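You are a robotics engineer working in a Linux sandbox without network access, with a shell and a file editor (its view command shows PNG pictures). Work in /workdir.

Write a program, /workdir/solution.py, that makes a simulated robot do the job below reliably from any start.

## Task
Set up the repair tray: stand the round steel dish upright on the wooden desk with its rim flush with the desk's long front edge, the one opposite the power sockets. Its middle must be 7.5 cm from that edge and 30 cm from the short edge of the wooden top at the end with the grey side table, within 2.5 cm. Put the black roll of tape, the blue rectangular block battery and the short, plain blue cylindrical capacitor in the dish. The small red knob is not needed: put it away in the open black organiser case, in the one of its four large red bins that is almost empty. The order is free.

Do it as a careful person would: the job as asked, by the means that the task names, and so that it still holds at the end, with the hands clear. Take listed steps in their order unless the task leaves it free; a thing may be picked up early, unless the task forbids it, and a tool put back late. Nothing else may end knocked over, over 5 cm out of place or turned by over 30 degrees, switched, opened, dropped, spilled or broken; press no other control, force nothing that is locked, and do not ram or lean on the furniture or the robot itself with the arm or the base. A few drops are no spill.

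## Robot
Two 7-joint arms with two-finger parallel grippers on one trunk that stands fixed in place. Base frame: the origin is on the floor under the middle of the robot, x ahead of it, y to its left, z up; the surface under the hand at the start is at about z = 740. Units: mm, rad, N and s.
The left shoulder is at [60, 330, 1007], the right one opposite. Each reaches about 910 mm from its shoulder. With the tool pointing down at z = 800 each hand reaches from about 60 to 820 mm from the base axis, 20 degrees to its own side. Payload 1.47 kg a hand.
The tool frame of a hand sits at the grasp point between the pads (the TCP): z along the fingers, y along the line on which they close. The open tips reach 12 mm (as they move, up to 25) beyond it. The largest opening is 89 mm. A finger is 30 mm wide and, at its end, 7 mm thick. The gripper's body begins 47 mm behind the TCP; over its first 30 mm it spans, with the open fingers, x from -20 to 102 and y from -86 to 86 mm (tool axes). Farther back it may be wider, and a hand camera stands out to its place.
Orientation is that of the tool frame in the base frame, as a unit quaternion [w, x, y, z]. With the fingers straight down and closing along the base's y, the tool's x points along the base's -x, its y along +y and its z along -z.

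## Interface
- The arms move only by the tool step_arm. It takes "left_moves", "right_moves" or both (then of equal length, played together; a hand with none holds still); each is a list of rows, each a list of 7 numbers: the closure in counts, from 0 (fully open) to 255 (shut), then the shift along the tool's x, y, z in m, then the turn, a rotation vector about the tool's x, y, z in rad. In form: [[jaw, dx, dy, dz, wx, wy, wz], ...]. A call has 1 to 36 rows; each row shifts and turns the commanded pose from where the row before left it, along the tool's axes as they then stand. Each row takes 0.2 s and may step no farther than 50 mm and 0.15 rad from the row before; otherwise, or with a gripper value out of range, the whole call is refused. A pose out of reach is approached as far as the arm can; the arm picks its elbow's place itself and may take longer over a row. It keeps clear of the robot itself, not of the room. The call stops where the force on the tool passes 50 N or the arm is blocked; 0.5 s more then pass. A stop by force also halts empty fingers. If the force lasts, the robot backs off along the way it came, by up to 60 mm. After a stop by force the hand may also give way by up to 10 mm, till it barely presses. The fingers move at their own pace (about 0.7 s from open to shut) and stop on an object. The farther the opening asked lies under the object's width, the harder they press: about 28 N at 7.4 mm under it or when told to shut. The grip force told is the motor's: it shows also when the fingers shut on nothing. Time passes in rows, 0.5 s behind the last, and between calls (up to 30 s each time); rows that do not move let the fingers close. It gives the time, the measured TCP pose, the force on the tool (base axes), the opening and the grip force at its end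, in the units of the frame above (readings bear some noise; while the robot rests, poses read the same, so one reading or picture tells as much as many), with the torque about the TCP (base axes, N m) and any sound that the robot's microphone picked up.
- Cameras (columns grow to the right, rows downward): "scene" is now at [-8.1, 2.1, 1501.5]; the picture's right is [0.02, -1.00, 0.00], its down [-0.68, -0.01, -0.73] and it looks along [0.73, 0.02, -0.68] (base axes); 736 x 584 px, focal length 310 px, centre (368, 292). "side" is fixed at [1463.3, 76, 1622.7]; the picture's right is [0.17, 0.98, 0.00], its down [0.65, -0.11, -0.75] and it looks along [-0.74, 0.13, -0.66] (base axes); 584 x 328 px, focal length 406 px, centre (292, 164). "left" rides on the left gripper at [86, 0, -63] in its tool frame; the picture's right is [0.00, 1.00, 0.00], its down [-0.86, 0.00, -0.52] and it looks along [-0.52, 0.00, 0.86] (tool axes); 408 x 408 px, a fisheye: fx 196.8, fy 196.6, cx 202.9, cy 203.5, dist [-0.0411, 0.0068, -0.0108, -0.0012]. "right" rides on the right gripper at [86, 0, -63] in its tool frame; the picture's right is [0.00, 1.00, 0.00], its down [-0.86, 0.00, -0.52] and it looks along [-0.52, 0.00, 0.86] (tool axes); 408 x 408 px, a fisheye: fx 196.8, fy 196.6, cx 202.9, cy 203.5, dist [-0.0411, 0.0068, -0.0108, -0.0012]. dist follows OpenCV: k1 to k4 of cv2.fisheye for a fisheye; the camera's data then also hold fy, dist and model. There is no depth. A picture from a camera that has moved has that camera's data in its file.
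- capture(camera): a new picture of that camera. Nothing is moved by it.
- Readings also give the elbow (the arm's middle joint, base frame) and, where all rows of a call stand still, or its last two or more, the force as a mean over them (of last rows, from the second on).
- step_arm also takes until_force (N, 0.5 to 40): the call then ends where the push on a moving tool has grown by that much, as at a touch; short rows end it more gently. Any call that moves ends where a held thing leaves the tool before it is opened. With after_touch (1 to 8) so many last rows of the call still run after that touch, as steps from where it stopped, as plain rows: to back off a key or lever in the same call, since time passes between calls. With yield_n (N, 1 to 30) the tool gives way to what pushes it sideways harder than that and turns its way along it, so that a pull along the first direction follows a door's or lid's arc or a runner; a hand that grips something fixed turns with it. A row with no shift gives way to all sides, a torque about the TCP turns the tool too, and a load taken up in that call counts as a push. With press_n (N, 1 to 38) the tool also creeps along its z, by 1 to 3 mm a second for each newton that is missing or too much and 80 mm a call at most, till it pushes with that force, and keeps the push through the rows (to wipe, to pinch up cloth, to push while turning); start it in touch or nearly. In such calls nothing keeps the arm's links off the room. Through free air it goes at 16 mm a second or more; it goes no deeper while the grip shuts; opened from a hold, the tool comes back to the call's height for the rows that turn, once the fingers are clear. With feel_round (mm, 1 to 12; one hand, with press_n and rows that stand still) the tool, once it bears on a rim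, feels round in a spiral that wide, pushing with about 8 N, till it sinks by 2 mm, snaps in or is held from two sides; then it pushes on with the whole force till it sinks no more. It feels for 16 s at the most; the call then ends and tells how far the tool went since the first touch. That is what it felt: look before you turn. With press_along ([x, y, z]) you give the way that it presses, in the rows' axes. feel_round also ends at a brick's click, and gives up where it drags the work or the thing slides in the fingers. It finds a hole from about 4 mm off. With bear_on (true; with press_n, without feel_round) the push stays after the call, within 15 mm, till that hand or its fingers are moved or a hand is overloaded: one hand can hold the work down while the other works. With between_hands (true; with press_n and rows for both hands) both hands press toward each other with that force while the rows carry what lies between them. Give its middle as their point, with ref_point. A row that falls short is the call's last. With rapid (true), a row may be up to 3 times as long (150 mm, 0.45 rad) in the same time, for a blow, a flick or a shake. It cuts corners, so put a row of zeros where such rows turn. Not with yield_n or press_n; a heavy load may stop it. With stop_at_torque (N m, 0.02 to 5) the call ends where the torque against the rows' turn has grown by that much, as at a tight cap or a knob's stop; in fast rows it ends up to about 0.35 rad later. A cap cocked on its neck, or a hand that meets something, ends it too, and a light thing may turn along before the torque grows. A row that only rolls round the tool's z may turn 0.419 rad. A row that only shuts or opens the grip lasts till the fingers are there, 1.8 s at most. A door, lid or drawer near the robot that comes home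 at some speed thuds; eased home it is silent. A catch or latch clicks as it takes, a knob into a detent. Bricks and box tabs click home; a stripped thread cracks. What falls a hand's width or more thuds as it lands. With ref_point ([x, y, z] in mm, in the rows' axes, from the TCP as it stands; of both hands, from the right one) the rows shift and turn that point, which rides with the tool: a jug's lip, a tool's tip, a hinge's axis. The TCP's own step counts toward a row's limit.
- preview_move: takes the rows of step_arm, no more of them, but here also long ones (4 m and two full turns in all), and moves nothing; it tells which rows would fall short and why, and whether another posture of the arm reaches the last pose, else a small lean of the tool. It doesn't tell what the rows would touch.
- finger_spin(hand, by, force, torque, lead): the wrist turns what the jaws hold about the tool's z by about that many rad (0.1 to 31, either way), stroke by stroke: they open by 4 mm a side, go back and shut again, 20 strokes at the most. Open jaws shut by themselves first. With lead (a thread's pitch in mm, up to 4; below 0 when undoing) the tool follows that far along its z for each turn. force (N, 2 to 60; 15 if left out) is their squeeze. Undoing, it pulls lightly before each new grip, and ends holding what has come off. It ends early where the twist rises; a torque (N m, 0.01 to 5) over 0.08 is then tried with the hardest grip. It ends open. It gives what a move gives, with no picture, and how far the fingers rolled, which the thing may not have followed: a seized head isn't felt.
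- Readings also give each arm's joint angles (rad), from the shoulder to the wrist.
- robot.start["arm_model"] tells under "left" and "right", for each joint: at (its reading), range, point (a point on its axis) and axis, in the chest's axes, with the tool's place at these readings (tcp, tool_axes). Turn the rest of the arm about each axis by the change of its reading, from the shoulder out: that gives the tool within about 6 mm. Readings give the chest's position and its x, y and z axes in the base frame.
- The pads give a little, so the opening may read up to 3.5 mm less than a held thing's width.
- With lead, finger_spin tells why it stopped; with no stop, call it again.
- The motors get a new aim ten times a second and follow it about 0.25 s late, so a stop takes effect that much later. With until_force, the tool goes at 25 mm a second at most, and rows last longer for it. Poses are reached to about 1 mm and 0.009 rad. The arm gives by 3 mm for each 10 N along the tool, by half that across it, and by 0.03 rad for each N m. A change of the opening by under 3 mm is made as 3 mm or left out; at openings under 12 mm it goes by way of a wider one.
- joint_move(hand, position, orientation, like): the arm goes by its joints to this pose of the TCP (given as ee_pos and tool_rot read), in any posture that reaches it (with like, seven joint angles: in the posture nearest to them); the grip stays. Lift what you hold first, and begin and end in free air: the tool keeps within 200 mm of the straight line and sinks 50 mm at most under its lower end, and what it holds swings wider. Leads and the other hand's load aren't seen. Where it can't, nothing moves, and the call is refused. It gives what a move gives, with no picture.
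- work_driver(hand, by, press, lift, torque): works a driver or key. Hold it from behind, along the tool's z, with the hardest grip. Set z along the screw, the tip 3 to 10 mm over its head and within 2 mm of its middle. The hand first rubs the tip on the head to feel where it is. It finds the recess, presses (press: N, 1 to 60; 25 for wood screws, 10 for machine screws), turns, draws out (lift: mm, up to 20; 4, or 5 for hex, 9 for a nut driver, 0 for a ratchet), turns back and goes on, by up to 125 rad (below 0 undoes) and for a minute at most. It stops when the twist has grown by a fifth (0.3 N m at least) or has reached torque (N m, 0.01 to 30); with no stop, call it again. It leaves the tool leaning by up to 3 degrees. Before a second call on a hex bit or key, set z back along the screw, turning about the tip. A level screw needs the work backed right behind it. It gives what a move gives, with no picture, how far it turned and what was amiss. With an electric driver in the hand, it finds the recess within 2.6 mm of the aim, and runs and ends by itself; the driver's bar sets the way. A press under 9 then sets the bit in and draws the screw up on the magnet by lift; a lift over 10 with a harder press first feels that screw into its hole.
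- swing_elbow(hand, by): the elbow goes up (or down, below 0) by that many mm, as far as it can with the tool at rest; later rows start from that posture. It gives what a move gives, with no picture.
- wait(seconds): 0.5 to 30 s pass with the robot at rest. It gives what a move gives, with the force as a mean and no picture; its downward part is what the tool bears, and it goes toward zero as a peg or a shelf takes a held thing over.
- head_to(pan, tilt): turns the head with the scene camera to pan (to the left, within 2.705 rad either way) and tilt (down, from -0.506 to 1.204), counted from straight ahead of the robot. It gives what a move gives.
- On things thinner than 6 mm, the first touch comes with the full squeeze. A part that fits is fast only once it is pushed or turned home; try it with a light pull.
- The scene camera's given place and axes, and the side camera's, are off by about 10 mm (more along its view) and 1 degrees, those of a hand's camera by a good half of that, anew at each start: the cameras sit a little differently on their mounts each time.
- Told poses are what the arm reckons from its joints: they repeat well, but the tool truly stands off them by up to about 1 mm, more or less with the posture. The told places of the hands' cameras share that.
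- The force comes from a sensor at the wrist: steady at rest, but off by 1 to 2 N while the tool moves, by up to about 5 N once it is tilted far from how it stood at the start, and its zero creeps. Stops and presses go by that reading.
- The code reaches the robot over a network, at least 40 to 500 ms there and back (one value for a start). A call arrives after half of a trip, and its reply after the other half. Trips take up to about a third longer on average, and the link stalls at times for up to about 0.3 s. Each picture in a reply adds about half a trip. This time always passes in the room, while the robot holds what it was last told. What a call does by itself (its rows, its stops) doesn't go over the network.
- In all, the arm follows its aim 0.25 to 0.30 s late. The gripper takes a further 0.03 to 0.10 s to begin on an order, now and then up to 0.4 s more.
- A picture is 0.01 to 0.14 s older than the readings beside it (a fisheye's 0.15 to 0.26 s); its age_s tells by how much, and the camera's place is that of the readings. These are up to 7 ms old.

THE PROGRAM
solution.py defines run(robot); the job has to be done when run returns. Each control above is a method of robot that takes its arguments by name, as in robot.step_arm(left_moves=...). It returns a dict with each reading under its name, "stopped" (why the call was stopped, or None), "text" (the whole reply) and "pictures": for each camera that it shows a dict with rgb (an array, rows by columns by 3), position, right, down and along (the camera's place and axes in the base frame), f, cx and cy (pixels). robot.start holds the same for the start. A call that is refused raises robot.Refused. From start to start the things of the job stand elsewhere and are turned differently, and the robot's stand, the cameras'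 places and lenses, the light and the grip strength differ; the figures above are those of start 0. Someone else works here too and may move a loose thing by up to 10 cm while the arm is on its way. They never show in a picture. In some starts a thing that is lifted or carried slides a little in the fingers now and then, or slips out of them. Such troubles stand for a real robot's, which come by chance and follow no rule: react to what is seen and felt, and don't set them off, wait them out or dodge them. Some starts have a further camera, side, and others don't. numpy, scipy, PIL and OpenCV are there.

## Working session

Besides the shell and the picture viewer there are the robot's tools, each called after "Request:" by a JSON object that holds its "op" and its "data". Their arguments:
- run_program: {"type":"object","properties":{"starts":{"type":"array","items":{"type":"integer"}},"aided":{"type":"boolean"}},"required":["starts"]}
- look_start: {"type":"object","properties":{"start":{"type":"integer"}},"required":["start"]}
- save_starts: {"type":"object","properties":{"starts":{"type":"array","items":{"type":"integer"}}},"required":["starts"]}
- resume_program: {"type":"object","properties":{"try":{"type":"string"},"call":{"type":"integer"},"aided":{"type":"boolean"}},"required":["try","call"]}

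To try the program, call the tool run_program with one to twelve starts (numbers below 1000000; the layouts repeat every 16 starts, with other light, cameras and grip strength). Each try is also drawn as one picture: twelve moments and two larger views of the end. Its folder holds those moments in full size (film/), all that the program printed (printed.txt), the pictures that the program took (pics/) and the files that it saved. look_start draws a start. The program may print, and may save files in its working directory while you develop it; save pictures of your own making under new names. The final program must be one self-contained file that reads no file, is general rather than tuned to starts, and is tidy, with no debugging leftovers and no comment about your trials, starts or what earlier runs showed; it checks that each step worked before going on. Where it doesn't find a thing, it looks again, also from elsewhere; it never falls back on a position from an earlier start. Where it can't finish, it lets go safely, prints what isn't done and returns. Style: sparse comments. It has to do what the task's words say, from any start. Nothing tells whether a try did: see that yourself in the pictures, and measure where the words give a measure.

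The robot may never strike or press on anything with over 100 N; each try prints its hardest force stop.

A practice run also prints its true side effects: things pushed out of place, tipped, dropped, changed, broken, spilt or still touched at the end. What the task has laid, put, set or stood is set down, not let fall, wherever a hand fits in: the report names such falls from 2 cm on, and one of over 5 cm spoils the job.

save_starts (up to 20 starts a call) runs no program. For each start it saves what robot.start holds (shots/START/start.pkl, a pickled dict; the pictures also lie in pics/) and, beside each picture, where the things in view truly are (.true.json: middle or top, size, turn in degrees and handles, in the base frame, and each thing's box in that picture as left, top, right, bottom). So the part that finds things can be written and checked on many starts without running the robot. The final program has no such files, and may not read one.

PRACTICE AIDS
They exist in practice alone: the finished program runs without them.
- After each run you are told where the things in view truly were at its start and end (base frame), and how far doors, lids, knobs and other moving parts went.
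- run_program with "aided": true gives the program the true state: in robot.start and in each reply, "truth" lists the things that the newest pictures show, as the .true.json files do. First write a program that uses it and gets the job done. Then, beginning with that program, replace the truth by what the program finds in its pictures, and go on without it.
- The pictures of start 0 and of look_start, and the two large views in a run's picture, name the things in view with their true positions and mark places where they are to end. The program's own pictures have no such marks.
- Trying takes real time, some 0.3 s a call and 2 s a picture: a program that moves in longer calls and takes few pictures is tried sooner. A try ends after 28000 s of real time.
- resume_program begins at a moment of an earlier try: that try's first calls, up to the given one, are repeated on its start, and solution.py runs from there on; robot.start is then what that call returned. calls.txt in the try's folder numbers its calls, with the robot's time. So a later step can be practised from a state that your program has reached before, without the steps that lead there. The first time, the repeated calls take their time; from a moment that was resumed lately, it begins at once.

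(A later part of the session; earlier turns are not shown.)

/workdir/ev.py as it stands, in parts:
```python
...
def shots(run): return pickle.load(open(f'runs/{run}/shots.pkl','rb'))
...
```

```bash
cd /workdir && cat src/a_vision.py src/c_arm.py src/z_dev.py build.sh
```

```text
"""Sets up the repair tray: dish to the desk's front edge, tape, battery and capacitor into it, knob into its bin."""
from collections import Counter
from copy import copy
from dataclasses import dataclass, replace
from functools import partial

import cv2
import numpy as np
from scipy import ndimage
from scipy.optimize import least_squares, minimize
from scipy.spatial.transform import Rotation

PI = np.pi


def heading(angle):
    return np.array([np.cos(angle), np.sin(angle)])


def turn2(angle):
    c, s = np.cos(angle), np.sin(angle)
    return np.array([[c, -s], [s, c]])


def at_height(xy, z):
    xy = np.asarray(xy, float)
    return np.concatenate([xy, np.full(xy.shape[:-1] + (1,), float(z))], -1)


def blur(image, sigma):
    return cv2.GaussianBlur(np.asarray(image, np.float32), (0, 0), sigma)


def ramp(value, low, high):
    return np.clip((value - low) / (high - low), 0, 1)


def disc(radius):
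    return cv2.getStructuringElement(cv2.MORPH_ELLIPSE, (2 * int(radius) + 1,) * 2)


def opened(mask, radius):
    return cv2.morphologyEx(mask.astype(np.uint8), cv2.MORPH_OPEN, disc(radius)) > 0


def closed(image, radius):
    return cv2.morphologyEx(np.asarray(image, np.float32), cv2.MORPH_CLOSE, disc(radius))


def grown(mask, radius):
    return cv2.dilate(mask.astype(np.uint8), disc(radius)) > 0


def shrunk(mask, radius):
    return cv2.erode(mask.astype(np.uint8), disc(radius)) > 0


def grid(low, high, step=1.0):
    axes = [np.arange(a, b, step) for a, b in zip(low, high)]
    return np.stack(np.meshgrid(*axes, indexing="ij"), -1)


# ---------------------------------------------------------------- pictures

class View:
    """A picture with its camera; `fix` is the error of the camera's mount (shift, turn) in its own axes."""

    def __init__(self, picture, fix=np.zeros(6)):
        self.rgb = np.asarray(picture["rgb"])
        self.told_axes = np.array([picture["right"], picture["down"], picture["along"]], float).T
        self.told_place = np.array(picture["position"], float)
        self.lens = picture["dist"] if picture.get("model") == "fisheye" else None
        self.focal = np.array([picture["f"], picture.get("fy", picture["f"])])
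        self.centre = np.array([picture["cx"], picture["cy"]])
        self.correct(fix)
        rows, columns = np.indices(self.rgb.shape[:2])
        self.valid = np.ones(rows.shape, bool)
        if self.lens is not None:
            self.valid = np.hypot(columns - self.centre[0], rows - self.centre[1]) < 0.487 * len(rows)
            self.valid &= rows < self.centre[1] + 0.42 * self.focal[1]
        self.read_colours()

    def correct(self, fix):
        self.place = self.told_place + self.told_axes @ fix[:3]
        self.axes = self.told_axes @ Rotation.from_rotvec(fix[3:]).as_matrix()

    def read_colours(self, on_wood=True):
        """Colours are taken relative to the desk's wood, which removes the camera's cast and exposure.

        On wood, a burnt-out channel is given the value that wood would have."""
        rgb = np.moveaxis(blur(self.rgb, 0.6), -1, 0)
        r, g, b = np.log(rgb + 6)
        self.white = rgb.min(0) > 235

        def wood_tone(channel, where, usual):
            warm, pink = r - b, r + b - 2 * g
            where = where & (warm - 2 * pink > 0.45) & (warm < 0.85) & (abs(pink + 0.14) < 0.14) & (r + g + b > 12)
            return np.median(channel[where]) if where.sum() > 800 else usual

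        unburnt = self.valid & (rgb[0] < 240)
        wood_warm, wood_pink = wood_tone(r - b, unburnt, 0.52), wood_tone(r + b - 2 * g, unburnt, -0.12)
        burnt, pale = on_wood * ramp(rgb[0], 240, 252), ramp(rgb[1], 200, 225)
        r = r + burnt * np.maximum(b + wood_warm - r, 0)
        g = g + burnt * pale * np.maximum((r + b - wood_pink) / 2 - g, 0)
        self.warm, self.pink = r - b - wood_warm, r + b - 2 * g - wood_pink
        self.light = (r + g + b) / 3 - wood_tone((r + g + b) / 3, self.valid, 4.85)
        self.wood = (ramp(self.warm - self.pink, -0.38, -0.18) * ramp(abs(self.pink), 0.22, 0.14)
                     * ramp(self.warm, 0.7, 0.5) * ramp(self.light, -1.6, -1.2) * self.valid)
        self.green = ramp(self.pink, -0.1, -0.25)
        self.plain = (1 - self.green) * ramp(self.pink, 0.9, 0.7)
        self.deep_blue = ramp(-self.warm, 0.8, 1.05) * self.plain
        self.red = ramp(self.pink * (1 + 0.7 * burnt * (1 - pale)), 0.2, 0.45) * ramp(self.warm, -0.4, -0.2)

    def bend(self, angle):
        k, a = self.lens, angle * angle
        return angle * (1 + a * (k[0] + a * (k[1] + a * (k[2] + a * k[3]))))

    def project(self, points):
        q = (points - self.place) @ self.axes
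        if self.lens is None:
            return q[..., :2] / np.maximum(q[..., 2:], 1.0) * self.focal + self.centre
        off = np.hypot(q[..., 0], q[..., 1]) + 1e-9
        angle = np.minimum(np.arctan2(off, q[..., 2]), 1.35)
        return q[..., :2] * (self.bend(angle) / off)[..., None] * self.focal + self.centre

    def on_plane(self, pixels, z):
        m = (np.asarray(pixels, float) - self.centre) / self.focal
        if self.lens is None:
            rays = at_height(m, 1)
        else:
            off = np.hypot(m[..., 0], m[..., 1]) + 1e-9
            table = np.linspace(0, 1.35, 400)
            angle = np.interp(off, self.bend(table), table)
            rays = np.concatenate([m * (np.sin(angle) / off)[..., None], np.cos(angle)[..., None]], -1)
        rays = rays @ self.axes.T
        return self.place[:2] + rays[..., :2] * (z - self.place[2]) / np.minimum(rays[..., 2:], -1e-3)

    def sample(self, channel, points):
        """The channel's values where these points of the room appear."""
        pixels = np.moveaxis(self.project(points), -1, 0)[::-1]
        return ndimage.map_coordinates(np.asarray(channel, np.float32), pixels, order=1)

    def sees(self, points):
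        return self.sample(self.valid, points) > 0.99

    def outline(self, solids):
        """The pixels covered by convex solids, each given by its corners."""
        mask = np.zeros(self.valid.shape, np.uint8)
        steps = np.linspace(0, 1, 8, endpoint=False)[:, None]
        for corners in solids:
            q = (corners - self.place) @ self.axes
            hull = corners[cv2.convexHull(np.float32(q[:, :2] / np.maximum(q[:, 2:], 1)), returnPoints=False)[:, 0]]
            border = hull[:, None] + steps * (np.roll(hull, -1, 0) - hull)[:, None]
            cv2.fillPoly(mask, [np.rint(self.project(border.reshape(-1, 3))).astype(np.int32)], 1)
        return mask > 0

    def without(self, solids):
        """The same view, with what these solids cover counted as unseen."""
        view = copy(self)
        view.valid = self.valid & ~grown(self.outline(solids), 2)
        view.wood = self.wood * view.valid
        return view


def wood_grain(view, points):
    wood = shrunk(view.sample(view.wood * ~view.white, points) > 0.9, 4).astype(np.float32)
    light = view.sample(view.light, points) * wood
    fine, coarse = (blur(light, s) / (blur(wood, s) + 1e-6) for s in (1.0, 4.0))
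    return np.clip(fine - coarse, -0.04, 0.04) * wood, wood


def match_grain(a, b, points, reach, half=32):
    """Patches of wood found again in a second view: where they lie in each, and how sharply the match is pinned."""
    (grain_a, wood_a), (grain_b, wood_b) = a, b
    pad = half + reach
    for i in range(pad, len(points) - pad, half):
        for j in range(pad, points.shape[1] - pad, half):
            patch = np.s_[i - half:i + half + 1, j - half:j + half + 1]
            if (wood_a[patch] * wood_b[patch]).mean() < 0.6:
                continue
            window = grain_b[i - pad:i + pad + 1, j - pad:j + pad + 1]
            score = cv2.matchTemplate(window, grain_a[patch], cv2.TM_CCORR_NORMED)
            r, c = np.unravel_index(score.argmax(), score.shape)
            if score[r, c] < 0.45 or not (1 < r < 2 * reach - 1 and 1 < c < 2 * reach - 1):
                continue
            s = score[r - 2:r + 3:2, c - 2:c + 3:2]
            slope = np.array([s[2, 1] - s[0, 1], s[1, 2] - s[1, 0]]) / 4
            cross = (s[2, 2] + s[0, 0] - s[0, 2] - s[2, 0]) / 4
            curve = -np.array([[s[2, 1] + s[0, 1] - 2 * s[1, 1], cross], [cross, s[1, 2] + s[1, 0] - 2 * s[1, 1]]]) / 4
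            values, vectors = np.linalg.eigh(curve)
            if values[0] > 1e-4:
                shift = np.array([r, c]) - reach + np.clip(np.linalg.solve(curve, slope), -1, 1)
                yield points[i, j], points[i, j] + [*shift, 0], np.sqrt(values / 0.03)[:, None] * vectors.T


def calibrate(views, low, high, z):
    """The mount error of a hand camera that makes its views of the desk's grain agree, or None."""
    points = at_height(grid(low, high), z)
    spread = np.array([6, 6, 6, 0.012, 0.012, 0.012])
    fix, errors = np.zeros(6), []
    for reach, tolerance in ((30, 1.5), (10, 0.7), (5, 0.4)):
        for view in views:
            view.correct(fix)
        grains = [wood_grain(view, points) for view in views]
        pairs = []
        for i, a in enumerate(views):
            for j, b in enumerate(views[:i]):
                found = list(match_grain(grains[i], grains[j], points, reach))
                if found:
                    in_a, in_b, weight = map(np.array, zip(*found))
                    pairs.append((a, a.project(in_a), b, b.project(in_b), weight))
        if not pairs:
            return None

        def misfit(x):
            for view in views:
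                view.correct(x * spread)
            gaps = [np.einsum("nij,nj->ni", w, a.on_plane(pa, z) - b.on_plane(pb, z)) for a, pa, b, pb, w in pairs]
            return np.concatenate([np.concatenate(gaps).ravel(), 0.25 * tolerance * x])

        x = least_squares(misfit, fix / spread, loss="soft_l1", f_scale=tolerance).x
        x = least_squares(misfit, x, loss="cauchy", f_scale=tolerance).x
        fix, errors = x * spread, np.linalg.norm(misfit(x)[:-6].reshape(-1, 2), axis=1)
    return fix if np.sum(errors < 1.0) >= 20 else None


# ---------------------------------------------------------------- arms

FULL_OPENING = 88.8
CAMERA_OUT, CAMERA_BACK = 86.0, 63.0
FINGER_PROFILES = (((-2, -2), (9, -2), (15, 17), (15, 45), (-2, 45)), ((-2, 36), (21, 36), (45, 62), (-2, 62)))


class Trouble(Exception):
    """A step did not work out."""


def tip_length(opening):
    """How far the fingertips reach beyond the TCP."""
    return np.interp(opening, [0, 16, 30, 47, 68, 89], [24.5, 25.1, 24.9, 23.2, 19.1, 12.3])


def pose(xy, z, yaw, lean=(0, 0)):
    """A tool pointing down, its x axis (the camera's side) along `yaw`, then leant by a level rotation vector."""
    return np.array([*xy, z, yaw, *lean], float)


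def frame_of(p):
    return Rotation.from_rotvec([p[4], p[5], 0]) * Rotation.from_euler("xz", [PI, p[3]])


def backed_off(p, distance):
    return p - np.r_[frame_of(p).apply([0, 0, distance]), 0, 0, 0]


def row_between(a, b):
    back = frame_of(a).inv()
    return np.r_[back.apply(b[:3] - a[:3]) / 1000, (back * frame_of(b)).as_rotvec()].tolist()


def hand_boxes(width, opening, tip):
    """The room that the hand takes between two openings: rows of middle (x, y), half size (x, y), rounding, bottom."""
    boxes = [[41, 0, 61, 86, 0, tip + 58]]
    for thickness, half_width, rise in ((7, 15, 0), (12, 15, 17), (20, 17, 38), (36, 17, 52)):
        inner, outer = width / 2, opening / 2 + thickness
        boxes += [[0, side * (inner + outer) / 2, half_width, (outer - inner) / 2, 0, tip + rise] for side in (-1, 1)]
    return np.array(boxes, float)


def clearance(boxes, xy, yaw, obstacles):
    """The least distance from the boxes, at this place and turn, to the obstacles' top points."""
    near = obstacles[np.linalg.norm(obstacles[:, :2] - xy, axis=1) < 140]
    if len(near) == 0:
        return 50.0
    local = (near[:, :2] - xy) @ turn2(yaw)
    outside = abs(local[:, None] - boxes[:, :2]) - boxes[:, 2:4]
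    across = np.linalg.norm(np.maximum(outside, 0), axis=2) + np.minimum(outside.max(2), 0) - boxes[:, 4]
    above = boxes[:, 5] - near[:, 2:]
    return min(50.0, np.where(above > 0, np.hypot(np.maximum(across, 0), above), across).min())


class Arm:
    def __init__(self, robot, readings, name):
        self.robot, self.readings, self.name = robot, readings, name
        self.side = 1 if name == "left" else -1
        self.shoulder = np.add(readings["chest position"], readings["arm_model"][name]["point"][0])
        self.jaw = 0
        self.fix = np.zeros(6)

    def call(self, control, **arguments):
        try:
            reply = getattr(self.robot, control)(**arguments)
        except self.robot.Refused as refusal:
            raise Trouble(f"{control} was refused: {refusal}") from None
        self.readings.update(reply)
        return reply

    @property
    def opening(self):
        return self.readings[f"{self.name}_opening"]

    def bearing(self, xy):
        """The yaw at which the wrist's last joint is in the middle of its range."""
        return np.arctan2(xy[1] - self.shoulder[1], xy[0] - self.shoulder[0])

    def here(self):
        position = self.readings[f"{self.name}_ee_pos"]
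        frame = Rotation.from_quat(np.roll(self.readings[f"{self.name}_tool_rot"], -1))
        lean = np.cross([0, 0, -1], frame.apply([0, 0, 1]))
        lean /= np.sinc(np.arcsin(min(1.0, np.linalg.norm(lean))) / PI)
        x_axis = (Rotation.from_rotvec(-lean) * frame).apply([1, 0, 0])
        expected = self.bearing(position) + self.side * self.readings[f"{self.name}_joint angles"][6]
        yaw = expected + (np.arctan2(x_axis[1], x_axis[0]) - expected + PI) % (2 * PI) - PI
        return pose(position[:2], position[2], yaw, lean[:2])

    def spare_reach(self, p):
        """How far within its comfortable reach a pose lies, in mm."""
        wrist = p[:3] - frame_of(p).apply([0, 0, 247]) - self.shoulder
        out = np.hypot(*wrist[:2])
        return min(643 - np.hypot(out - 76, wrist[2]), out - 200, 100 * (2.4 - abs(p[3] - self.bearing(p))))

    def is_at(self, goal, distance, angle):
        miss = self.here() - goal
        return np.linalg.norm(miss[:3]) < distance and np.linalg.norm(miss[3:]) < angle

    def try_move(self, *goals, step=40.0, guard=None):
        """Goes through the poses in straight lines. Returns why it ended early, or None."""
        path = [self.here()]
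        for goal in goals:
            change = goal - path[-1]
            turning = abs(change[3]) + np.linalg.norm(change[4:])
            count = int(np.ceil(max(np.linalg.norm(change[:3]) / step, turning / 0.14, 1)))
            path += list(np.linspace(path[-1], goal, count + 1)[1:])
        options = {"until_force": guard} if guard else {}
        for first in range(0, len(path) - 1, 36):
            part = path[first:first + 37]
            rows = [[self.jaw, *row_between(a, b)] for a, b in zip(part, part[1:])]
            stopped = self.call("step_arm", **{f"{self.name}_moves": rows}, **options)["stopped"]
            if stopped or not self.is_at(part[-1], 10, 0.1):
                return stopped or "out of reach"
        return None

    def move(self, *goals, step=40.0, guard=None):
        stopped = self.try_move(*goals, step=step, guard=guard)
        if not stopped and not self.is_at(goals[-1], 3, 0.04):
            stopped = self.try_move(goals[-1], step=step, guard=guard)
        if stopped:
            raise Trouble(f"{self.name} arm: {stopped}")

    def travel(self, goal, height):
        """Goes to a pose with the empty hand, crossing no lower than `height`."""
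        start = self.here()
        goals = [pose(p[:2], height, p[3], p[4:]) for p in (start, goal) if p[2] < height - 2]
        self.move(*goals, goal)

    def set_opening(self, opening):
        """Takes effect with the next move."""
        self.jaw = int(np.clip(round((FULL_OPENING - opening) / 0.348), 0, 255))

    def work_fingers(self, opening):
        self.set_opening(opening)
        self.call("step_arm", **{f"{self.name}_moves": [[self.jaw, 0, 0, 0, 0, 0, 0]] * 3})

    def look(self, held=None):
        """A picture from the hand's camera, with the fingers and the held thing masked."""
        self.call("wait", seconds=0.5)
        view = View(self.call("capture", camera=self.name)["pictures"][self.name], self.fix)
        here, half, tip = self.here(), self.opening / 2, tip_length(self.opening)
        fingers = [np.array([[x, side * (half + y), tip - z] for x in (-18, 18) for y, z in profile])
                   for profile in FINGER_PROFILES for side in (-1, 1)]
        solids = [frame_of(here).apply(corners) + here[:3] for corners in fingers]
        return view.without(solids + (held.solids() if held else []))


# DEV SHIM
import pickle as _pk, traceback as _tb
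_N={'dish':'steel parts dish','tape':'insulating tape','battery':'block battery','capacitor':'large capacitor','knob':'spare knob'}
_S=dict(truth={},log=[],shots=[],n=0,job=None)
def _log(*a): _S['log'].append(' '.join(str(x) for x in a))
def _f(x): return ','.join('%.0f'%v for v in x)
def _err(t):
    if t is None: return 'None'
    g=_S['truth'].get(_N[t.name]);s=f"{t.name[:4]}{'' if t.shape is SHAPES[t.name][0] else '('+t.shape.label+')'}@{_f(t.xy)},{t.base:.0f} q{t.quality:.2f}"
    if g is None: return s
    d=t.xy-g['centre'][:2];a=np.radians(g['yaw'])
    if t.name=='capacitor':
        a+=PI/2;d=d@turn2(a);d[0]=abs(d[0])-6
    return s+' e%.1f'%np.linalg.norm(d)+('' if t.shape.round else '/%.0fdeg'%((np.degrees(t.yaw-a)+90)%180-90))
_call=Arm.call
def _gremlin(self,k):
    j=_S['job'];rows=k.get(self.name+'_moves')
    if not(_DROPS and rows and len(rows)>3 and 'until_force' not in k and self.jaw==255): return
    who=[f.name for f in _tb.extract_stack()];name=j.held.thing.name if j.held else 'dish'
    if 'set_down' in who or 'pick' in who or _S['drops'][name]>=1: return
    if _DROPS==1 and 'put_in_dish' not in who: return
    if _DROPS==2 and not('stow_knob' in who or 'move_dish' in who): return
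    if _DROPS==3 and 'put_in_dish' not in who and 'stow_knob' not in who: return
    _S['drops'][name]+=1;w=j.held.width if j.held else 0
    at=max(1,len(rows)-int(_S['rng'].integers(2,6)))
    if name=='knob': at=max(1,len(rows)-int(_S['rng'].integers(10,14)))
    elif _DROPS==3: at=int(_S['rng'].integers(1,len(rows)))
    for r in rows[at:]: r[0]=int(max(0,(88.8-w-25)/0.348))
    rows+=[[rows[-1][0],0,0,0,0,0,0]]*2+[[255,0,0,0,0,0,0]]*5
    del rows[36:]
    _log('!!DROP',name,at,len(rows)-7)
_ways=Job.ways_to_do
def _w(self,name):
    for m,a in _ways(self,name):
        if _DROPS==2 and name=='knob' and not _S['drops']['pass'] and getattr(a,'func',None)==self.pass_on and a.args[0] is self.left: _S['drops']['pass']=1;m+=40
        yield m,a
Job.ways_to_do=_w
def _c(self,control,**k):
    _gremlin(self,k)
    r=_call(self,control,**k);_S['n']+=1;h=self.name
    ch=''
    for t in r.get('truth') or []:
        o=_S['truth'].get(t['name'])
        if t['name'] in _N.values() and o and (np.abs(np.subtract(o['centre'],t['centre'])).max()>1.5 or abs(o.get('tilt',0)-t.get('tilt',0))>2): ch+=f" [{t['name'].split()[-1]} {_f(t['centre'])} t{t.get('tilt')}]"
        _S['truth'][t['name']]=t
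    if control=='capture':
        j=_S['job']
        _S['shots'].append(dict(n=_S['n'],hand=h,pic=r['pictures'][k['camera']],fix=self.fix.copy(),truth=r.get('truth'),readings={a:b for a,b in self.readings.items() if a not in('pictures','truth','text','arm_model')},
          desk=j.desk and (j.desk.corner.copy(),j.desk.angle,j.desk.z),held=j.held and j.held.thing.name,who=[f.name for f in _tb.extract_stack()[-7:-2]]))
        _log(f"  #{_S['n']} pic{ch}")
    elif control!='wait' or ch:
        p=self.here();_log(f"  #{_S['n']} {r['time_s']}s {h[0]} {_f(p[:3])} y{p[3]:.2f} o{self.opening} F{r[h+'_contact_force']} {(r['stopped'] or '')[:90]}{ch}"+(' SOUND '+str({a:b for a,b in r.items() if 'sound' in a or 'hear' in a or 'micro' in a}) if any('sound' in a or 'hear' in a or 'micro' in a for a in r) else ''))
    return r
Arm.call=_c
def _wrap(owner,name,show,before=False):
    f=getattr(owner,name) if owner else globals()[name]
    def g(*a,**k):
        if before: _log('>',name,show(a))
        try: r=f(*a,**k)
        except Trouble as e: _log('!',name,e); raise
        if not before: _log(' ',name,show(r))
        return r
    setattr(owner,name,g) if owner else globals().__setitem__(name,g)
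_wrap(None,'find_in_dish',_err)
_wrap(None,'find_on_desk',lambda r:' | '.join(_err(t) for t in r.values()))
_wrap(None,'calibrate',lambda r:r is not None and (np.round(r[:3],1),np.round(np.degrees(r[3:]),2)))
_wrap(None,'find_desk',lambda r:r and (np.round(r.corner,1),round(np.degrees(r.angle),2),round(r.z,1)))
_wrap(None,'find_bin',lambda r:r and (np.round(r[0],1),round(float(r[1]),2),round(float(r[2]),2)))
_wrap(Job,'see_dish',lambda r:(_f(r),_err(_S['job'].things['dish'])))
_wrap(Job,'plan_in_dish',lambda r:(_f(r[0]-_S['job'].things['dish'].xy),round(r[1],2)))
_wrap(Job,'pick',lambda g:f"{g.arm.name} {g.thing.name} w{g.width} o{g.opening} room{g.room:.1f}")
for _n in('survey','move_dish','shift_dish_from','stow_knob','put_in_dish','pass_on','let_go'): _wrap(Job,_n,lambda a:[x for x in a if isinstance(x,str)],True)
_init=Job.__init__
def _i(self,robot): _init(self,robot);_S['job']=self
Job.__init__=_i
_run=run
def run(robot):
    _S.update(truth={t['name']:t for t in robot.start.get('truth') or []},log=[],shots=[],n=0,drops=Counter(),rng=np.random.default_rng(int(robot.start['pictures']['left']['rgb'].sum())))
    try: _run(robot)
    finally:
        open('log.txt','w').write('\n'.join(_S['log'])+'\n');_pk.dump(_S['shots'],open('shots.pkl','wb'))
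#!/bin/bash
cd /workdir; cat src/a_vision.py src/b_things.py src/c_arm.py src/d_job.py > core.py
cp core.py solution.py; [ "$1" = dev ] && { echo "_DROPS=${2:-0}" >> solution.py; cat src/z_dev.py >> solution.py; }; python3 -c "import solution"; wc -l core.py
```

```bash
cd /workdir && sed -n 335,356p src/d_job.py; cat chk.py; cat t_all.py; cat sheet.py; cat t_cue.py; cat crop.py; ls runs | tail -20
```

```text
        short = arm.here()[2] - goal[2]
        if short > 13:
            self.clutter = np.vstack([self.clutter, at_height(xy + circle(6, 6), bottom + short)])
            return False
        self.things[grasp.thing.name] = grasp.thing_at(goal)
        self.release()
        return True

    def release(self):
        self.arm.work_fingers(self.arm.opening + 9)
        self.held = None
        self.lift_clear()

    def lift_clear(self):
        here = self.arm.here()
        self.arm.move(backed_off(here, max(0, self.desk.z + CROSSING - here[2])), step=20)

    def plan_in_dish(self, grasp):
        """A place and turn in the dish with room for the fingers that leaves room for what is still to come."""
        dish, arm, floor = self.things["dish"], grasp.arm, self.desk.z + DISH_FLOOR
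        obstacles, boxes = self.obstacles(), grasp.boxes(floor)
        obstacles = obstacles[(obstacles[:, 2] > floor) & (np.linalg.norm(obstacles[:, :2] - dish.xy, axis=1) < 150)]
import sys,re,glob
for f in sorted(g for a in sys.argv[1:] for g in glob.glob(f'runs/{a}*/log.txt')):
    L=open(f).read().split('\n'); out=[]; last={}; n=0
    for l in L:
        m=re.match(r'\s+#(\d+)',l)
        if m: n=m.group(1)
        if l.startswith('!') and not re.match(r'! (pick|see_dish)',l): out.append(f'#{n} {l[:110]}')
        if 'SOUND' in l: out.append(f'#{n} '+l[l.index('SOUND'):][:80])
        for name,pos in re.findall(r'\[(dish|tape|battery|capacitor|knob) ([-\d,]+ t\d+)\]',l): last[name]=pos
        if l.startswith(('  find_on_desk','  find_in_dish','  see_dish')):
            for t in re.findall(r'([a-z]{4}(?:\([a-z ]+\))?)@([-\d,]+) q([\d.]+) e([\d.]+)(?:/(-?\d+)deg)?',l):
                if float(t[3])>(7 if t[0]=='capa' else 4.5) or '(' in t[0]: out.append(f'#{n} {t[0]}@{t[1]} q{t[2]} e{t[3]}')
        m=re.search(r'F\[(.*?)\]',l)
        if m and max(abs(float(x)) for x in m.group(1).split(','))>6: out.append(f'#{n} F {m.group(1)}')
        m=re.search(r'pick .* room(-?[\d.]+)',l)
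        if m and float(m.group(1))<5: out.append(f'#{n}{l}')
    print(f.split('/')[1],'knob',last.get('knob'),'|','; '.join(out))
from ev import *
from multiprocessing import Pool
def err(t,g):
    d=t.xy-g['centre'][:2]
    if t.name=='capacitor': return max(0,np.linalg.norm(d)-6)
    return np.linalg.norm(d)
def wrong(t,g):
    return g is None or (t.name!='dish' and abs(g['centre'][2]-t.base-t.shape.height/2)>3.5)
def one(run):
    out=[];T={};st=Counter()
    for s in shots(run):
        T.update(truth_of(s))
        if 'dish' in T and T['dish']['centre'][2]>763: continue
        if not s['fix'].any() or not s['truth'] or s['held'] or 'locate_bin' in s['who'] or 'dish' not in T: continue
        v=view_of(s);d=desk_of(s)
        dish=Thing('dish',SHAPES['dish'][0],np.array(T['dish']['centre'][:2]),0,d.z)
        ind={k for k,t in T.items() if k!='dish' and np.linalg.norm(t['centre'][:2]-dish.xy)<62}
        f=find_on_desk(v,d,d.place(WORK_AREA[0]),d.place(WORK_AREA[1]),dish)
        for k,t in f.items():
            e=err(t,T[k]) if k in T else -1
            st['n']+=1
            if e>6 or wrong(t,T.get(k)): out.append(f"#{s['n']} {k[:4]}({t.shape.label}) q{t.quality:.2f} e{e:.0f} d{np.linalg.norm(v.place[:2]-t.xy):.0f}")
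        vv=v.without(dish_space(dish))
        for k,g in truth_of(s).items():
            c=np.array(g['centre'])
            if k not in f and k not in ind and k!='dish' and d.holds(c[:2]) and np.linalg.norm(c[:2]-v.place[:2])<1.1*(v.place[2]-d.z) and vv.sees(np.array([c+[a,b,z] for a in(-25,25) for b in(-25,25) for z in (0,20)])).all():
                out.append(f"#{s['n']} MISS {k[:4]}")
        for k,t in f.items():
            if t.quality<0.7 and k!='dish': out.append(f"#{s['n']} LOW {k[:4]} {t.quality:.2f}")
        if 'inspect_dish' in s['who'] or 'views_into_dish' in s['who']:
            got=[]
            for k in CONTENTS:
                if k in ind:
                    t=find_in_dish(v,dish,k,got,np.array(T[k]['centre'][:2])); st['in']+=1
                    if t is None: out.append(f"#{s['n']} IN {k} missed"); continue
                    got.append(t)
                    if err(t,T[k])>6 or wrong(t,T[k]): out.append(f"#{s['n']} IN {k[:4]}({t.shape.label}) q{t.quality:.2f} e{err(t,T[k]):.0f}")
            for k in (*CONTENTS,'knob'):
                if k not in ind:
                    t=find_in_dish(v,dish,k,got)
                    if t: out.append(f"#{s['n']} IN FALSE {k} q{t.quality:.2f}")
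    return f"{run} {dict(st)} "+'; '.join(out)
if __name__=='__main__':
    runs=sorted(f.split('/')[1] for a in sys.argv[1:] for f in glob.glob(f'runs/{a}*/shots.pkl'))
    for r in Pool(2).imap(one,runs): print(r,flush=True)
import pickle,sys,numpy as np,cv2
run=sys.argv[1]; ns=[int(a) for a in sys.argv[2:]]
S={s['n']:s for s in pickle.load(open(f'runs/{run}/shots.pkl','rb'))}
ims=[]
for n in ns:
    im=cv2.resize(S[n]['pic']['rgb'][...,::-1].copy(),(612,612),interpolation=cv2.INTER_CUBIC)
    cv2.putText(im,str(n),(5,20),0,0.7,(0,255,255),2); ims.append(im)
w=min(3,len(ims))
while len(ims)%w: ims.append(ims[0]*0)
cv2.imwrite('view/sheet.png',np.vstack([np.hstack(ims[i:i+w]) for i in range(0,len(ims),w)]))
from ev import *
name=sys.argv[1]; ims=[]
for a in sys.argv[2:]:
    run,n=a.split(':'); s={s['n']:s for s in shots(run)}[int(n)]
    v=view_of(s);d=desk_of(s); T={}
    for q in shots(run):
        if q['n']<=s['n']: T.update(truth_of(q))
    c=cues_on_wood(v,d.pixels(v))['knob' if name=='tape' else name]
    x,y=np.rint(v.project(np.array(T[name]['centre']))).astype(int); h=40 if name=='tape' else 25
    pad=lambda im:cv2.resize(cv2.copyMakeBorder(im,h,h,h,h,0)[y:y+2*h,x:x+2*h],(200,200),interpolation=cv2.INTER_NEAREST)
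    g=lambda x:np.repeat(np.uint8(255*np.clip(x,0,1))[...,None],3,2)
    ims.append(np.vstack([pad(v.rgb[...,::-1].copy())]+[pad(g(x)) for x in ((c.support/2+.5,c.foreign,v.warm/2+.5) if name!='tape' else (v.light/3+.5,v.warm/2+.5,(v.light+v.warm)/4+.5))]))
    print(n,[(k,[round(float(z),2) for z in ch[y,x-9:x+10:3]]) for k,ch in (('warm',v.warm),('pink',v.pink),('light',v.light))])
cv2.imwrite('view/sheet.png',np.hstack(ims))
from ev import *
ims=[]
for a in sys.argv[1:]:
    run,n=a.split(':'); s={s['n']:s for s in shots(run)}[int(n)]
    im=s['pic']['rgb'][25:215,105:295,::-1].copy()
    im=cv2.resize(im,None,fx=2.4,fy=2.4,interpolation=cv2.INTER_CUBIC); cv2.putText(im,a,(5,20),0,0.6,(0,255,255),2); ims.append(im)
w=min(4,len(ims))
while len(ims)%w: ims.append(ims[0]*0)
cv2.imwrite('view/sheet.png',np.vstack([np.hstack(ims[i:i+w]) for i in range(0,len(ims),w)]))
011_start29
011_start30
011_start31
018_start128
018_start131
018_start174
018_start24
018_start46
019_start32
019_start33
019_start34
019_start35
020_start36
020_start37
020_start38
020_start39
020_start41
020_start42
020_start43
020_start44
```

```bash
cd /workdir && python3 chk.py 020 | cut -c1-260 | head -120
```

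```text
020_start36 knob 546,-91,748 t87 | #41 !!DROP knob 6 18; #42 ! stow_knob the knob slipped out; #53 knob(skirt down)@545,-90,740 q0.90 e1.3; #56 ! stow_knob the fingers missed the knob (opening 20.1 mm); #69 !!DROP tape 2 9; #70 ! put_in_dish the tape slipped o
020_start37 knob 682,-310,753 t1 | #41 !!DROP knob 13 23; #42 ! stow_knob the knob slipped out; #75 !!DROP tape 1 10; #76 ! put_in_dish the tape slipped out; #87 ! put_in_dish the fingers missed the tape (opening 0.0 mm); #113 !!DROP battery 2 9; #114 ! put_in
020_start38 knob 730,-260,753 t1 | #40 ! stow_knob the fingers missed the knob (opening 0.0 mm); #55 !!DROP knob 13 25; #56 ! stow_knob the knob slipped out; #83 !!DROP tape 3 6; #84 ! put_in_dish the tape slipped out; #172 !!DROP capacitor 3 10; #173 ! put_in
020_start39 knob 730,-260,753 t0 | #41 !!DROP knob 8 19; #42 ! stow_knob the knob slipped out; #75 !!DROP tape 2 9; #76 ! put_in_dish the tape slipped out; #125 !!DROP capacitor 1 7; #126 ! put_in_dish the capacitor slipped out; #161 !!DROP battery 7 10; #162 
020_start41 knob 631,-308,754 t180 | #38 !!DROP knob 3 13; #39 ! stow_knob the knob slipped out; #44 knob(skirt down)@561,-23,740 q0.91 e0.1; #50 knob(skirt down)@560,-22,740 q0.90 e1.2; #72 !!DROP tape 5 9; #73 ! put_in_dish the tape slipped out; #122 !!DROP 
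020_start42 knob 679,-360,753 t1 | #41 !!DROP knob 7 20; #42 ! stow_knob the knob slipped out; #47 batt@335,-19,740 q0.89 e4.6; #71 capa(standing)@525,-24,740 q0.77 e4.6; #75 !!DROP tape 4 6; #76 ! put_in_dish the tape slipped out; #160 batt@343,-24,740 q0.82 
020_start43 knob 683,-261,753 t0 | #38 !!DROP knob 6 17; #39 ! stow_knob the knob slipped out; #73 !!DROP tape 6 9; #74 ! put_in_dish the tape slipped out; #88 dish@463,346,740 q0.70 e4.8; #120 dish@485,222,740 q0.66 e6.9; #168 !!DROP capacitor 4 5; #169 ! put
020_start44 knob 596,-100,748 t87 | #41 !!DROP knob 11 21; #42 ! stow_knob the knob slipped out; #47 knob(lying)@598,-101,739 q0.62 e2.0; #56 knob(lying)@596,-102,739 q0.63 e2.4; #79 !!DROP tape 3 9; #80 ! put_in_dish the tape slipped out; #126 knob(lying)@597
```

```bash
cd /workdir && cat ev.py; python3 chk.py 020_start36 020_start42 020_start44; grep -n "knob" runs/020_start44/log.txt | cut -c1-220 | head -40
```

```text
import pickle,glob,sys,numpy as np,cv2
from core import *
NAMES={'dish':'steel parts dish','tape':'insulating tape','battery':'block battery','capacitor':'large capacitor','knob':'spare knob'}
def shots(run): return pickle.load(open(f'runs/{run}/shots.pkl','rb'))
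def view_of(s,held=True):
    v=View(s['pic'],s['fix'])
    rd=dict(s['readings']); rd['arm_model']={h:{'point':[[60,330*(1 if h=='left' else -1),0]]} for h in('left','right')}
    arm=Arm(None,rd,s['hand']); arm.fix=s['fix']
    arm.call=lambda c,**k:{'pictures':{s['hand']:s['pic']}}
    h=None
    if s['held'] and held:
        sh=SHAPES[s['held']][0]; p=arm.here()
        t=[t for t in s['truth'] or [] if t['name']==NAMES[s['held']]]
        yaw=p[3] if s['held']=='capacitor' or arm.opening<22 else p[3]+PI/2
        h=Thing(s['held'],sh,p[:2],yaw,p[2]-max(sh.height-27,2.5)-tip_length(arm.opening))
    return arm.look(h)
def desk_of(s): return Desk(*s['desk'])
def truth_of(s): return {k:t for k,n in NAMES.items() for t in s['truth'] or [] if t['name']==n}
020_start36 knob 546,-91,748 t87 | #41 !!DROP knob 6 18; #42 ! stow_knob the knob slipped out; #53 knob(skirt down)@545,-90,740 q0.90 e1.3; #56 ! stow_knob the fingers missed the knob (opening 20.1 mm); #69 !!DROP tape 2 9; #70 ! put_in_dish the tape slipped out; #109 knob(lying)@545,-90,740 q0.91 e1.2; #115 knob(lying)@546,-90,740 q0.90 e0.7; #119 !!DROP capacitor 7 9; #120 ! put_in_dish the capacitor slipped out; #237 knob(skirt down)@545,-91,740 q0.65 e1.2; #241 !!DROP battery 10 14; #242 ! put_in_dish the battery slipped out; #247 knob(lying)@545,-91,740 q0.91 e0.9; #268 knob(lying)@545,-90,740 q0.90 e0.9; #278 knob(skirt down)@546,-90,740 q0.94 e0.8; #281 ! stow_knob the fingers missed the knob (opening 20.1 mm); #295 knob(skirt down)@545,-90,740 q0.94 e1.1; #298 ! stow_knob the fingers missed the knob (opening 20.1 mm); #303 knob(lying)@546,-90,740 q0.91 e1.0; #312 knob(skirt down)@545,-90,740 q0.94 e1.1; #315 ! stow_knob the fingers missed the knob (opening 20.1 mm); #323 batt(on edge)@360,191,754 q0.85 e13.2;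 #330 knob(skirt down)@545,-90,740 q0.94 e1.0; #333 ! stow_knob the fingers missed the knob (opening 20.1 mm); #341 batt(on edge)@361,191,754 q0.85 e13.1
020_start42 knob 679,-360,753 t1 | #41 !!DROP knob 7 20; #42 ! stow_knob the knob slipped out; #47 batt@335,-19,740 q0.89 e4.6; #71 capa(standing)@525,-24,740 q0.77 e4.6; #75 !!DROP tape 4 6; #76 ! put_in_dish the tape slipped out; #160 batt@343,-24,740 q0.82 e4.6; #188 !!DROP capacitor 5 10; #189 ! put_in_dish the capacitor slipped out; #197 batt(flat)@324,-15,740 q0.84 e17.1; #221 !!DROP battery 9 10; #222 ! put_in_dish the battery slipped out; #248 batt(on edge)@380,131,754 q0.96 e3.7
020_start44 knob 596,-100,748 t87 | #41 !!DROP knob 11 21; #42 ! stow_knob the knob slipped out; #47 knob(lying)@598,-101,739 q0.62 e2.0; #56 knob(lying)@596,-102,739 q0.63 e2.4; #79 !!DROP tape 3 9; #80 ! put_in_dish the tape slipped out; #126 knob(lying)@597,-100,739 q0.64 e1.1; #135 capa(standing)@283,-20,739 q0.69 e3.3; #168 knob(lying)@598,-100,739 q0.63 e1.5; #177 capa(standing)@284,-18,739 q0.71 e5.3; #202 !!DROP capacitor 1 9; #203 ! put_in_dish the capacitor slipped out; #252 knob(lying)@597,-100,739 q0.63 e1.3; #286 !!DROP battery 3 9; #287 ! put_in_dish the battery slipped out; #292 knob(lying)@597,-100,739 q0.63 e1.3; #340 batt(on edge)@316,112,753 q0.70 e5.1
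28:  find_on_desk dish@413,248,739 q0.85 e3.6 | tape@346,70,739 q0.87 e1.8 | batt@296,-84,739 q0.85 e1.9/8deg | capa@281,-23,739 q0.86 e0.7/-3deg | knob@545,-40,739 q0.98 e2.0
29:> stow_knob []
35:  find_on_desk knob@545,-40,739 q0.93 e2.2
39:  #41 80.4s r 545,-40,833 y1.59 o18.9 F[0.1, 0.2, -0.4]  [knob 544,-38,813 t1]
40:  pick right knob w20 o48 room7.9
41:!!DROP knob 11 21
42:  #42 87.3s r 629,-361,833 y0.00 o0.0 F[0.4, 0.1, -0.1]  [knob 596,-100,748 t87]
43:! stow_knob the knob slipped out
50:  find_on_desk dish@413,247,739 q0.85 e3.9 | tape@346,70,739 q0.89 e1.7 | batt@296,-84,739 q0.87 e1.9/10deg | capa@281,-23,739 q0.84 e0.9/-3deg | knob(lying)@598,-101,739 q0.62 e2.0/88deg
59:  find_on_desk dish@413,248,739 q0.73 e3.8 | knob(lying)@596,-102,739 q0.63 e2.4/-84deg
140:  find_on_desk dish@411,249,739 q0.89 e1.9 | batt@296,-83,739 q0.86 e2.2/10deg | capa@281,-23,739 q0.88 e0.4/-2deg | knob(lying)@597,-100,739 q0.64 e1.1/90deg
184:  find_on_desk dish@330,150,739 q0.90 e1.8 | batt@296,-84,739 q0.85 e2.0/9deg | capa@281,-23,739 q0.88 e0.6/-3deg | knob(lying)@598,-100,739 q0.63 e1.5/88deg
279:  find_on_desk dish@330,150,739 q0.89 e2.2 | batt@296,-84,739 q0.86 e2.1/11deg | knob(lying)@597,-100,739 q0.63 e1.3/89deg
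327:  find_on_desk dish@330,150,739 q0.89 e1.9 | batt@333,-12,739 q0.90 e1.1/1deg | knob(lying)@597,-100,739 q0.63 e1.3/-90deg
```

```bash
cd /workdir && ./build.sh && sed -n 40,75p runs/020_start44/log.txt | cut -c1-200; python3 sheet.py 020_start44 47 56 126
```

```text
1354 core.py
  pick right knob w20 o48 room7.9
!!DROP knob 11 21
  #42 87.3s r 629,-361,833 y0.00 o0.0 F[0.4, 0.1, -0.1]  [knob 596,-100,748 t87]
! stow_knob the knob slipped out
> let_go []
  #43 88.7s r 629,-361,833 y0.00 o16.0 F[0.3, 0.1, -0.2] 
  #44 89.8s r 629,-361,854 y0.00 o16.0 F[0.4, 0.1, -0.1] 
> survey []
  #45 92.8s r 416,20,965 y-0.01 o88.8 F[-0.1, 0.3, -0.3] 
  #47 pic
  find_on_desk dish@413,247,739 q0.85 e3.9 | tape@346,70,739 q0.89 e1.7 | batt@296,-84,739 q0.87 e1.9/10deg | capa@281,-23,739 q0.84 e0.9/-3deg | knob(lying)@598,-101,739 q0.62 e2.0/88deg
  #48 96.5s r 335,-91,887 y-0.01 o88.8 F[0.0, 0.1, -0.2] 
  #50 pic
  find_on_desk tape@346,70,739 q0.85 e1.8 | batt@294,-84,739 q0.94 e0.3/-3deg | capa@283,-22,739 q0.77 e2.0/-2deg
  #51 101.6s r 334,180,886 y0.00 o88.8 F[0.0, 0.1, -0.1] 
  #53 pic
  find_on_desk dish@412,249,739 q0.89 e2.3 | tape@345,69,739 q0.82 e1.8 | capa@281,-24,739 q0.89 e1.9/3deg
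  #54 105.9s r 565,-30,885 y0.00 o88.8 F[0.1, 0.1, -0.1] 
  #56 pic
  find_on_desk dish@413,248,739 q0.73 e3.8 | knob(lying)@596,-102,739 q0.63 e2.4/-84deg
  #57 111.9s r 350,-550,1001 y-0.05 o88.8 F[0.2, 0.1, -0.1] 
  #58 113.6s l 334,410,887 y0.00 o88.3 F[0.0, 0.4, 0.1] 
  #60 pic
  find_on_desk dish@410,250,739 q0.75 e0.3
  #61 117.9s l 566,250,905 y0.00 o88.3 F[-0.8, -0.3, 0.1] 
  #63 pic
  find_on_desk dish@412,250,739 q0.86 e2.5
  #64 121.8s l 345,249,877 y0.00 o88.3 F[-0.5, -0.2, 0.0] 
  #66 pic
  find_in_dish None
  #67 124.1s l 358,290,856 y0.00 o88.3 F[-0.2, -0.4, -0.2] 
  #69 pic
  find_in_dish None
  #70 126.5s l 359,210,856 y0.00 o88.3 F[-0.6, 0.3, -0.5] 
  #72 pic
  find_in_dish None
```

View /workdir/view/sheet.png

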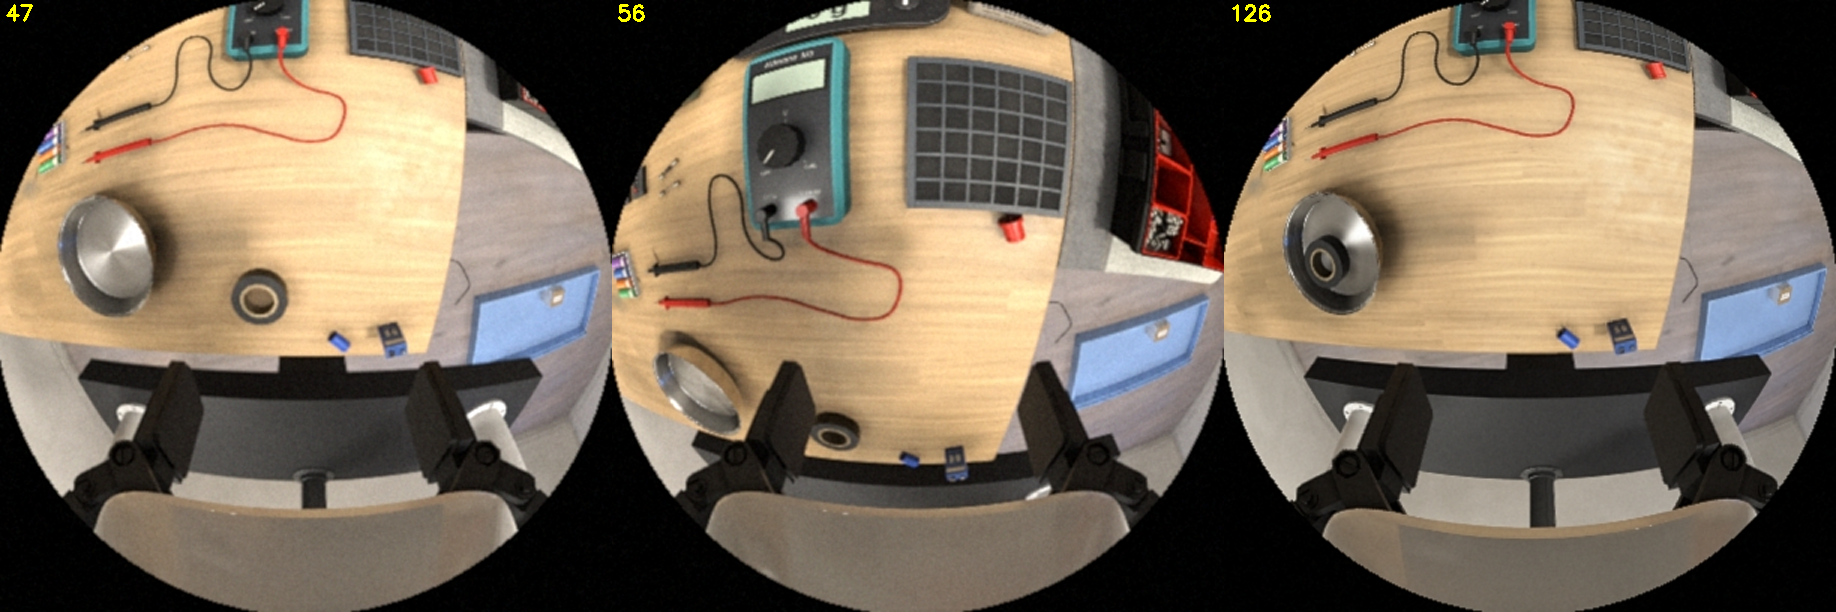

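```bash
cd /workdir && tail -45 runs/020_start44/log.txt | cut -c1-200; cat runs/020_start44/printed.txt
```

```text
  #326 505.9s l 333,-12,785 y-1.31 o17.6 F[-0.4, 0.0, 0.4] 
  #327 507.0s l 336,-12,812 y-1.31 o17.6 F[-0.5, 0.3, -0.4]  [battery 336,-12,791 t0]
  pick left battery w17.5 o45.5 room50.0
  plan_in_dish ('-10,-37', np.float64(-1.48))
  #328 510.3s l 320,113,843 y-1.48 o17.6 F[-0.7, -0.2, -0.4]  [battery 320,113,822 t1]
  #330 pic
  see_dish ('-0,0', 'dish@329,152,739 q0.97 e1.2')
  #331 512.5s l 320,115,842 y-1.48 o17.6 F[-0.9, 0.2, -0.3]  [battery 320,115,821 t0]
  #332 515.8s l 320,115,800 y-1.48 o17.6 F[-0.7, 0.3, 0.1] stopped in row 11 (left hand): the force on the tool changed by as much as was asked; the  [battery 320,115,778 t0]
  #333 517.3s l 320,115,800 y-1.48 o26.4 F[-0.4, 0.2, -0.1] 
  #334 518.6s l 319,116,854 y-1.48 o26.4 F[-0.3, 0.2, -0.5] 
> survey []
  #335 521.4s l 415,19,965 y-0.00 o88.3 F[-0.4, 0.2, 0.2] 
  #337 pic
  find_on_desk dish@330,150,739 q0.90 e1.9
  #338 525.3s l 264,150,876 y-0.00 o88.3 F[-0.9, 0.4, 0.3] 
  #340 pic
  find_in_dish tape@311,168,753 q0.90 e0.3
  find_in_dish capa@366,148,753 q0.99 e0.9/1deg
  find_in_dish batt(on edge)@316,112,753 q0.70 e5.1/-4deg
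  #341 529.8s l 333,-90,887 y0.00 o88.3 F[-0.4, 0.1, -0.2] 
  #343 pic
  find_on_desk dish@329,149,739 q0.87 e1.8
  #344 533.7s l 335,180,886 y-0.00 o88.3 F[-0.5, 0.8, 0.5] 
  #346 pic
  find_on_desk dish@329,151,739 q0.93 e1.3
  #347 538.0s l 565,-30,886 y-0.00 o88.3 F[-0.5, 0.2, -0.5] 
  #349 pic
  find_on_desk 
  #350 543.3s l 334,410,886 y0.01 o88.3 F[-0.6, 0.2, 0.0] 
  #352 pic
  find_on_desk 
  #353 547.7s l 564,249,906 y-0.00 o88.3 F[0.0, 0.2, 0.1] 
  #355 pic
  find_on_desk 
  #356 552.9s l 262,152,876 y-0.00 o88.3 F[-0.3, 0.3, 0.0] 
  #358 pic
  find_in_dish None
  #359 556.1s l 278,190,856 y-0.00 o88.3 F[-0.4, 0.2, 0.0] 
  #361 pic
  find_in_dish None
  #362 559.2s l 278,112,856 y-0.00 o88.3 F[-0.9, 0.2, -0.5] 
  #364 pic
  find_in_dish None
  #365 564.8s l 349,549,1000 y0.05 o88.3 F[-0.6, 0.2, 0.0] 
Trouble: the knob slipped out
Trouble: the tape slipped out
Trouble: the capacitor slipped out
Trouble: the battery slipped out
Not done: knob
```

```bash
cd /workdir && grep -n "pic\|tape" runs/020_start42/log.txt | sed -n 20,60p | cut -c1-150; grep -n "capacitor\|find_in_dish" runs/020_start36/log.txt | cut -c1-150 | head -30
```

```text
64:  #60 pic
72:  #67 pic
73:  find_on_desk dish@460,251,740 q0.88 e0.7 | tape@450,101,740 q0.78 e1.8 | batt@335,-20,740 q0.90 e4.4/49deg | capa@526,-28,740 q0.91 e1.3/-1deg
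74:> put_in_dish ['tape']
77:  #71 pic
78:  find_on_desk tape@449,100,740 q0.90 e1.9 | capa(standing)@525,-24,740 q0.77 e4.6
82:  #75 153.3s l 449,99,820 y-0.71 o61.2 F[0.2, 0.6, 0.1]  [tape 451,99,806 t0]
83:  pick left tape w62 o88.8 room15.6
85:!!DROP tape 4 6
86:  #76 157.9s l 475,237,820 y-0.74 o0.0 F[0.7, 0.0, 0.4]  [tape 517,133,771 t90]
87:! put_in_dish the tape slipped out
93:  #81 pic
96:  #84 pic
99:  #87 pic
102:  #90 pic
105:  #93 pic
108:  #96 pic
111:  #99 pic
114:  #102 pic
117:  #105 pic
122:  #108 pic
134:  #119 pic
137:  #122 pic
140:  #125 pic
143:  #128 pic
146:  #131 pic
149:  #134 pic
152:  #137 pic
155:  #140 pic
158:  #143 pic
162:  #146 pic
174:  #157 pic
177:  #160 pic
180:  #163 pic
183:  #166 pic
186:  #169 pic
189:  #172 pic
192:  #175 pic
195:  #178 pic
198:  #181 pic
202:  #184 pic
114:  find_in_dish tape@481,243,754 q0.79 e0.7
133:  find_in_dish tape@394,142,754 q0.78 e1.1
134:> put_in_dish ['capacitor']
141:  #119 222.8s l 479,25,794 y0.29 o15.8 F[0.1, 0.2, -0.2]  [capacitor 474,24,774 t1]
142:  pick left capacitor w16 o44 room18.9
144:!!DROP capacitor 7 9
145:  #120 228.2s l 340,168,824 y1.05 o0.0 F[0.0, 0.1, -0.2]  [capacitor 395,139,773 t90]
146:! put_in_dish the capacitor slipped out
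156:  find_in_dish tape@395,142,754 q0.78 e0.5
174:  find_in_dish None
177:  find_in_dish None
180:  find_in_dish None
189:  #159 282.3s l 322,98,794 y-0.79 o5.3 F[-0.3, -0.2, -4.5]  [dish 372,148,766 t5] [tape 394,140,768 t5] [capacitor 394,138,778 t89]
190:  #160 284.4s l 419,80,798 y-0.78 o5.3 F[-0.1, 0.0, -4.8]  [dish 470,131,771 t4] [tape 491,123,773 t4] [capacitor 492,121,783 t89]
191:  #161 286.3s l 418,78,785 y-0.78 o5.3 F[-1.2, -1.2, -0.1]  [dish 468,129,762 t1] [tape 490,122,764 t1] [capacitor 490,119,774 t90]
200:  find_in_dish tape@490,122,754 q0.75 e0.5
218:  find_in_dish None
221:  find_in_dish None
224:  find_in_dish None
232:  #200 340.3s l 417,78,794 y-0.79 o5.6 F[0.0, 0.0, -4.6]  [dish 466,128,767 t5] [tape 488,121,769 t5] [capacitor 489,118,778 t89]
233:  #201 342.4s l 324,100,798 y-0.78 o5.6 F[-0.4, 0.0, -4.4]  [dish 374,150,773 t3] [tape 395,143,775 t3] [capacitor 396,140,784 t89]
234:  #202 344.4s l 324,99,784 y-0.79 o5.3 F[-2.0, -1.3, 0.0]  [dish 374,149,762 t1] [tape 395,142,764 t1] [capacitor 396,139,774 t90]
243:  find_in_dish tape@395,143,754 q0.76 e0.6
261:  find_in_dish None
264:  find_in_dish None
267:  find_in_dish None
290:  find_in_dish tape@395,143,754 q0.77 e0.8
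315:  find_in_dish tape@395,143,754 q0.76 e0.9
316:  find_in_dish batt@372,188,754 q0.78 e0.8/-0deg
339:  find_in_dish tape@395,143,754 q0.78 e1.0
```

```bash
cd /workdir && python3 - <<'E'
from ev import *
ims=[]
for run,ns in (('020_start42',(81,84,87)),('020_start36',(140,143,146))):
    S={s['n']:s for s in shots(run)}
    print(sorted(S)[10:30])
    for n in ns:
        n=min(S,key=lambda k:abs(k-n))
        im=cv2.resize(S[n]['pic']['rgb'][:290,...,::-1].copy(),None,fx=1.5,fy=1.5,interpolation=cv2.INTER_CUBIC)
        cv2.putText(im,str(n),(5,20),0,0.7,(0,255,255),2); ims.append(im)
cv2.imwrite('view/sheet.png',np.vstack([np.hstack(ims[:3]),np.hstack(ims[3:])]))
E
```

```text
[37, 47, 50, 53, 60, 67, 71, 81, 84, 87, 90, 93, 96, 99, 102, 105, 108, 119, 122, 125]
[37, 47, 50, 53, 61, 65, 75, 78, 85, 92, 95, 98, 109, 112, 115, 125, 128, 131, 134, 137]
```

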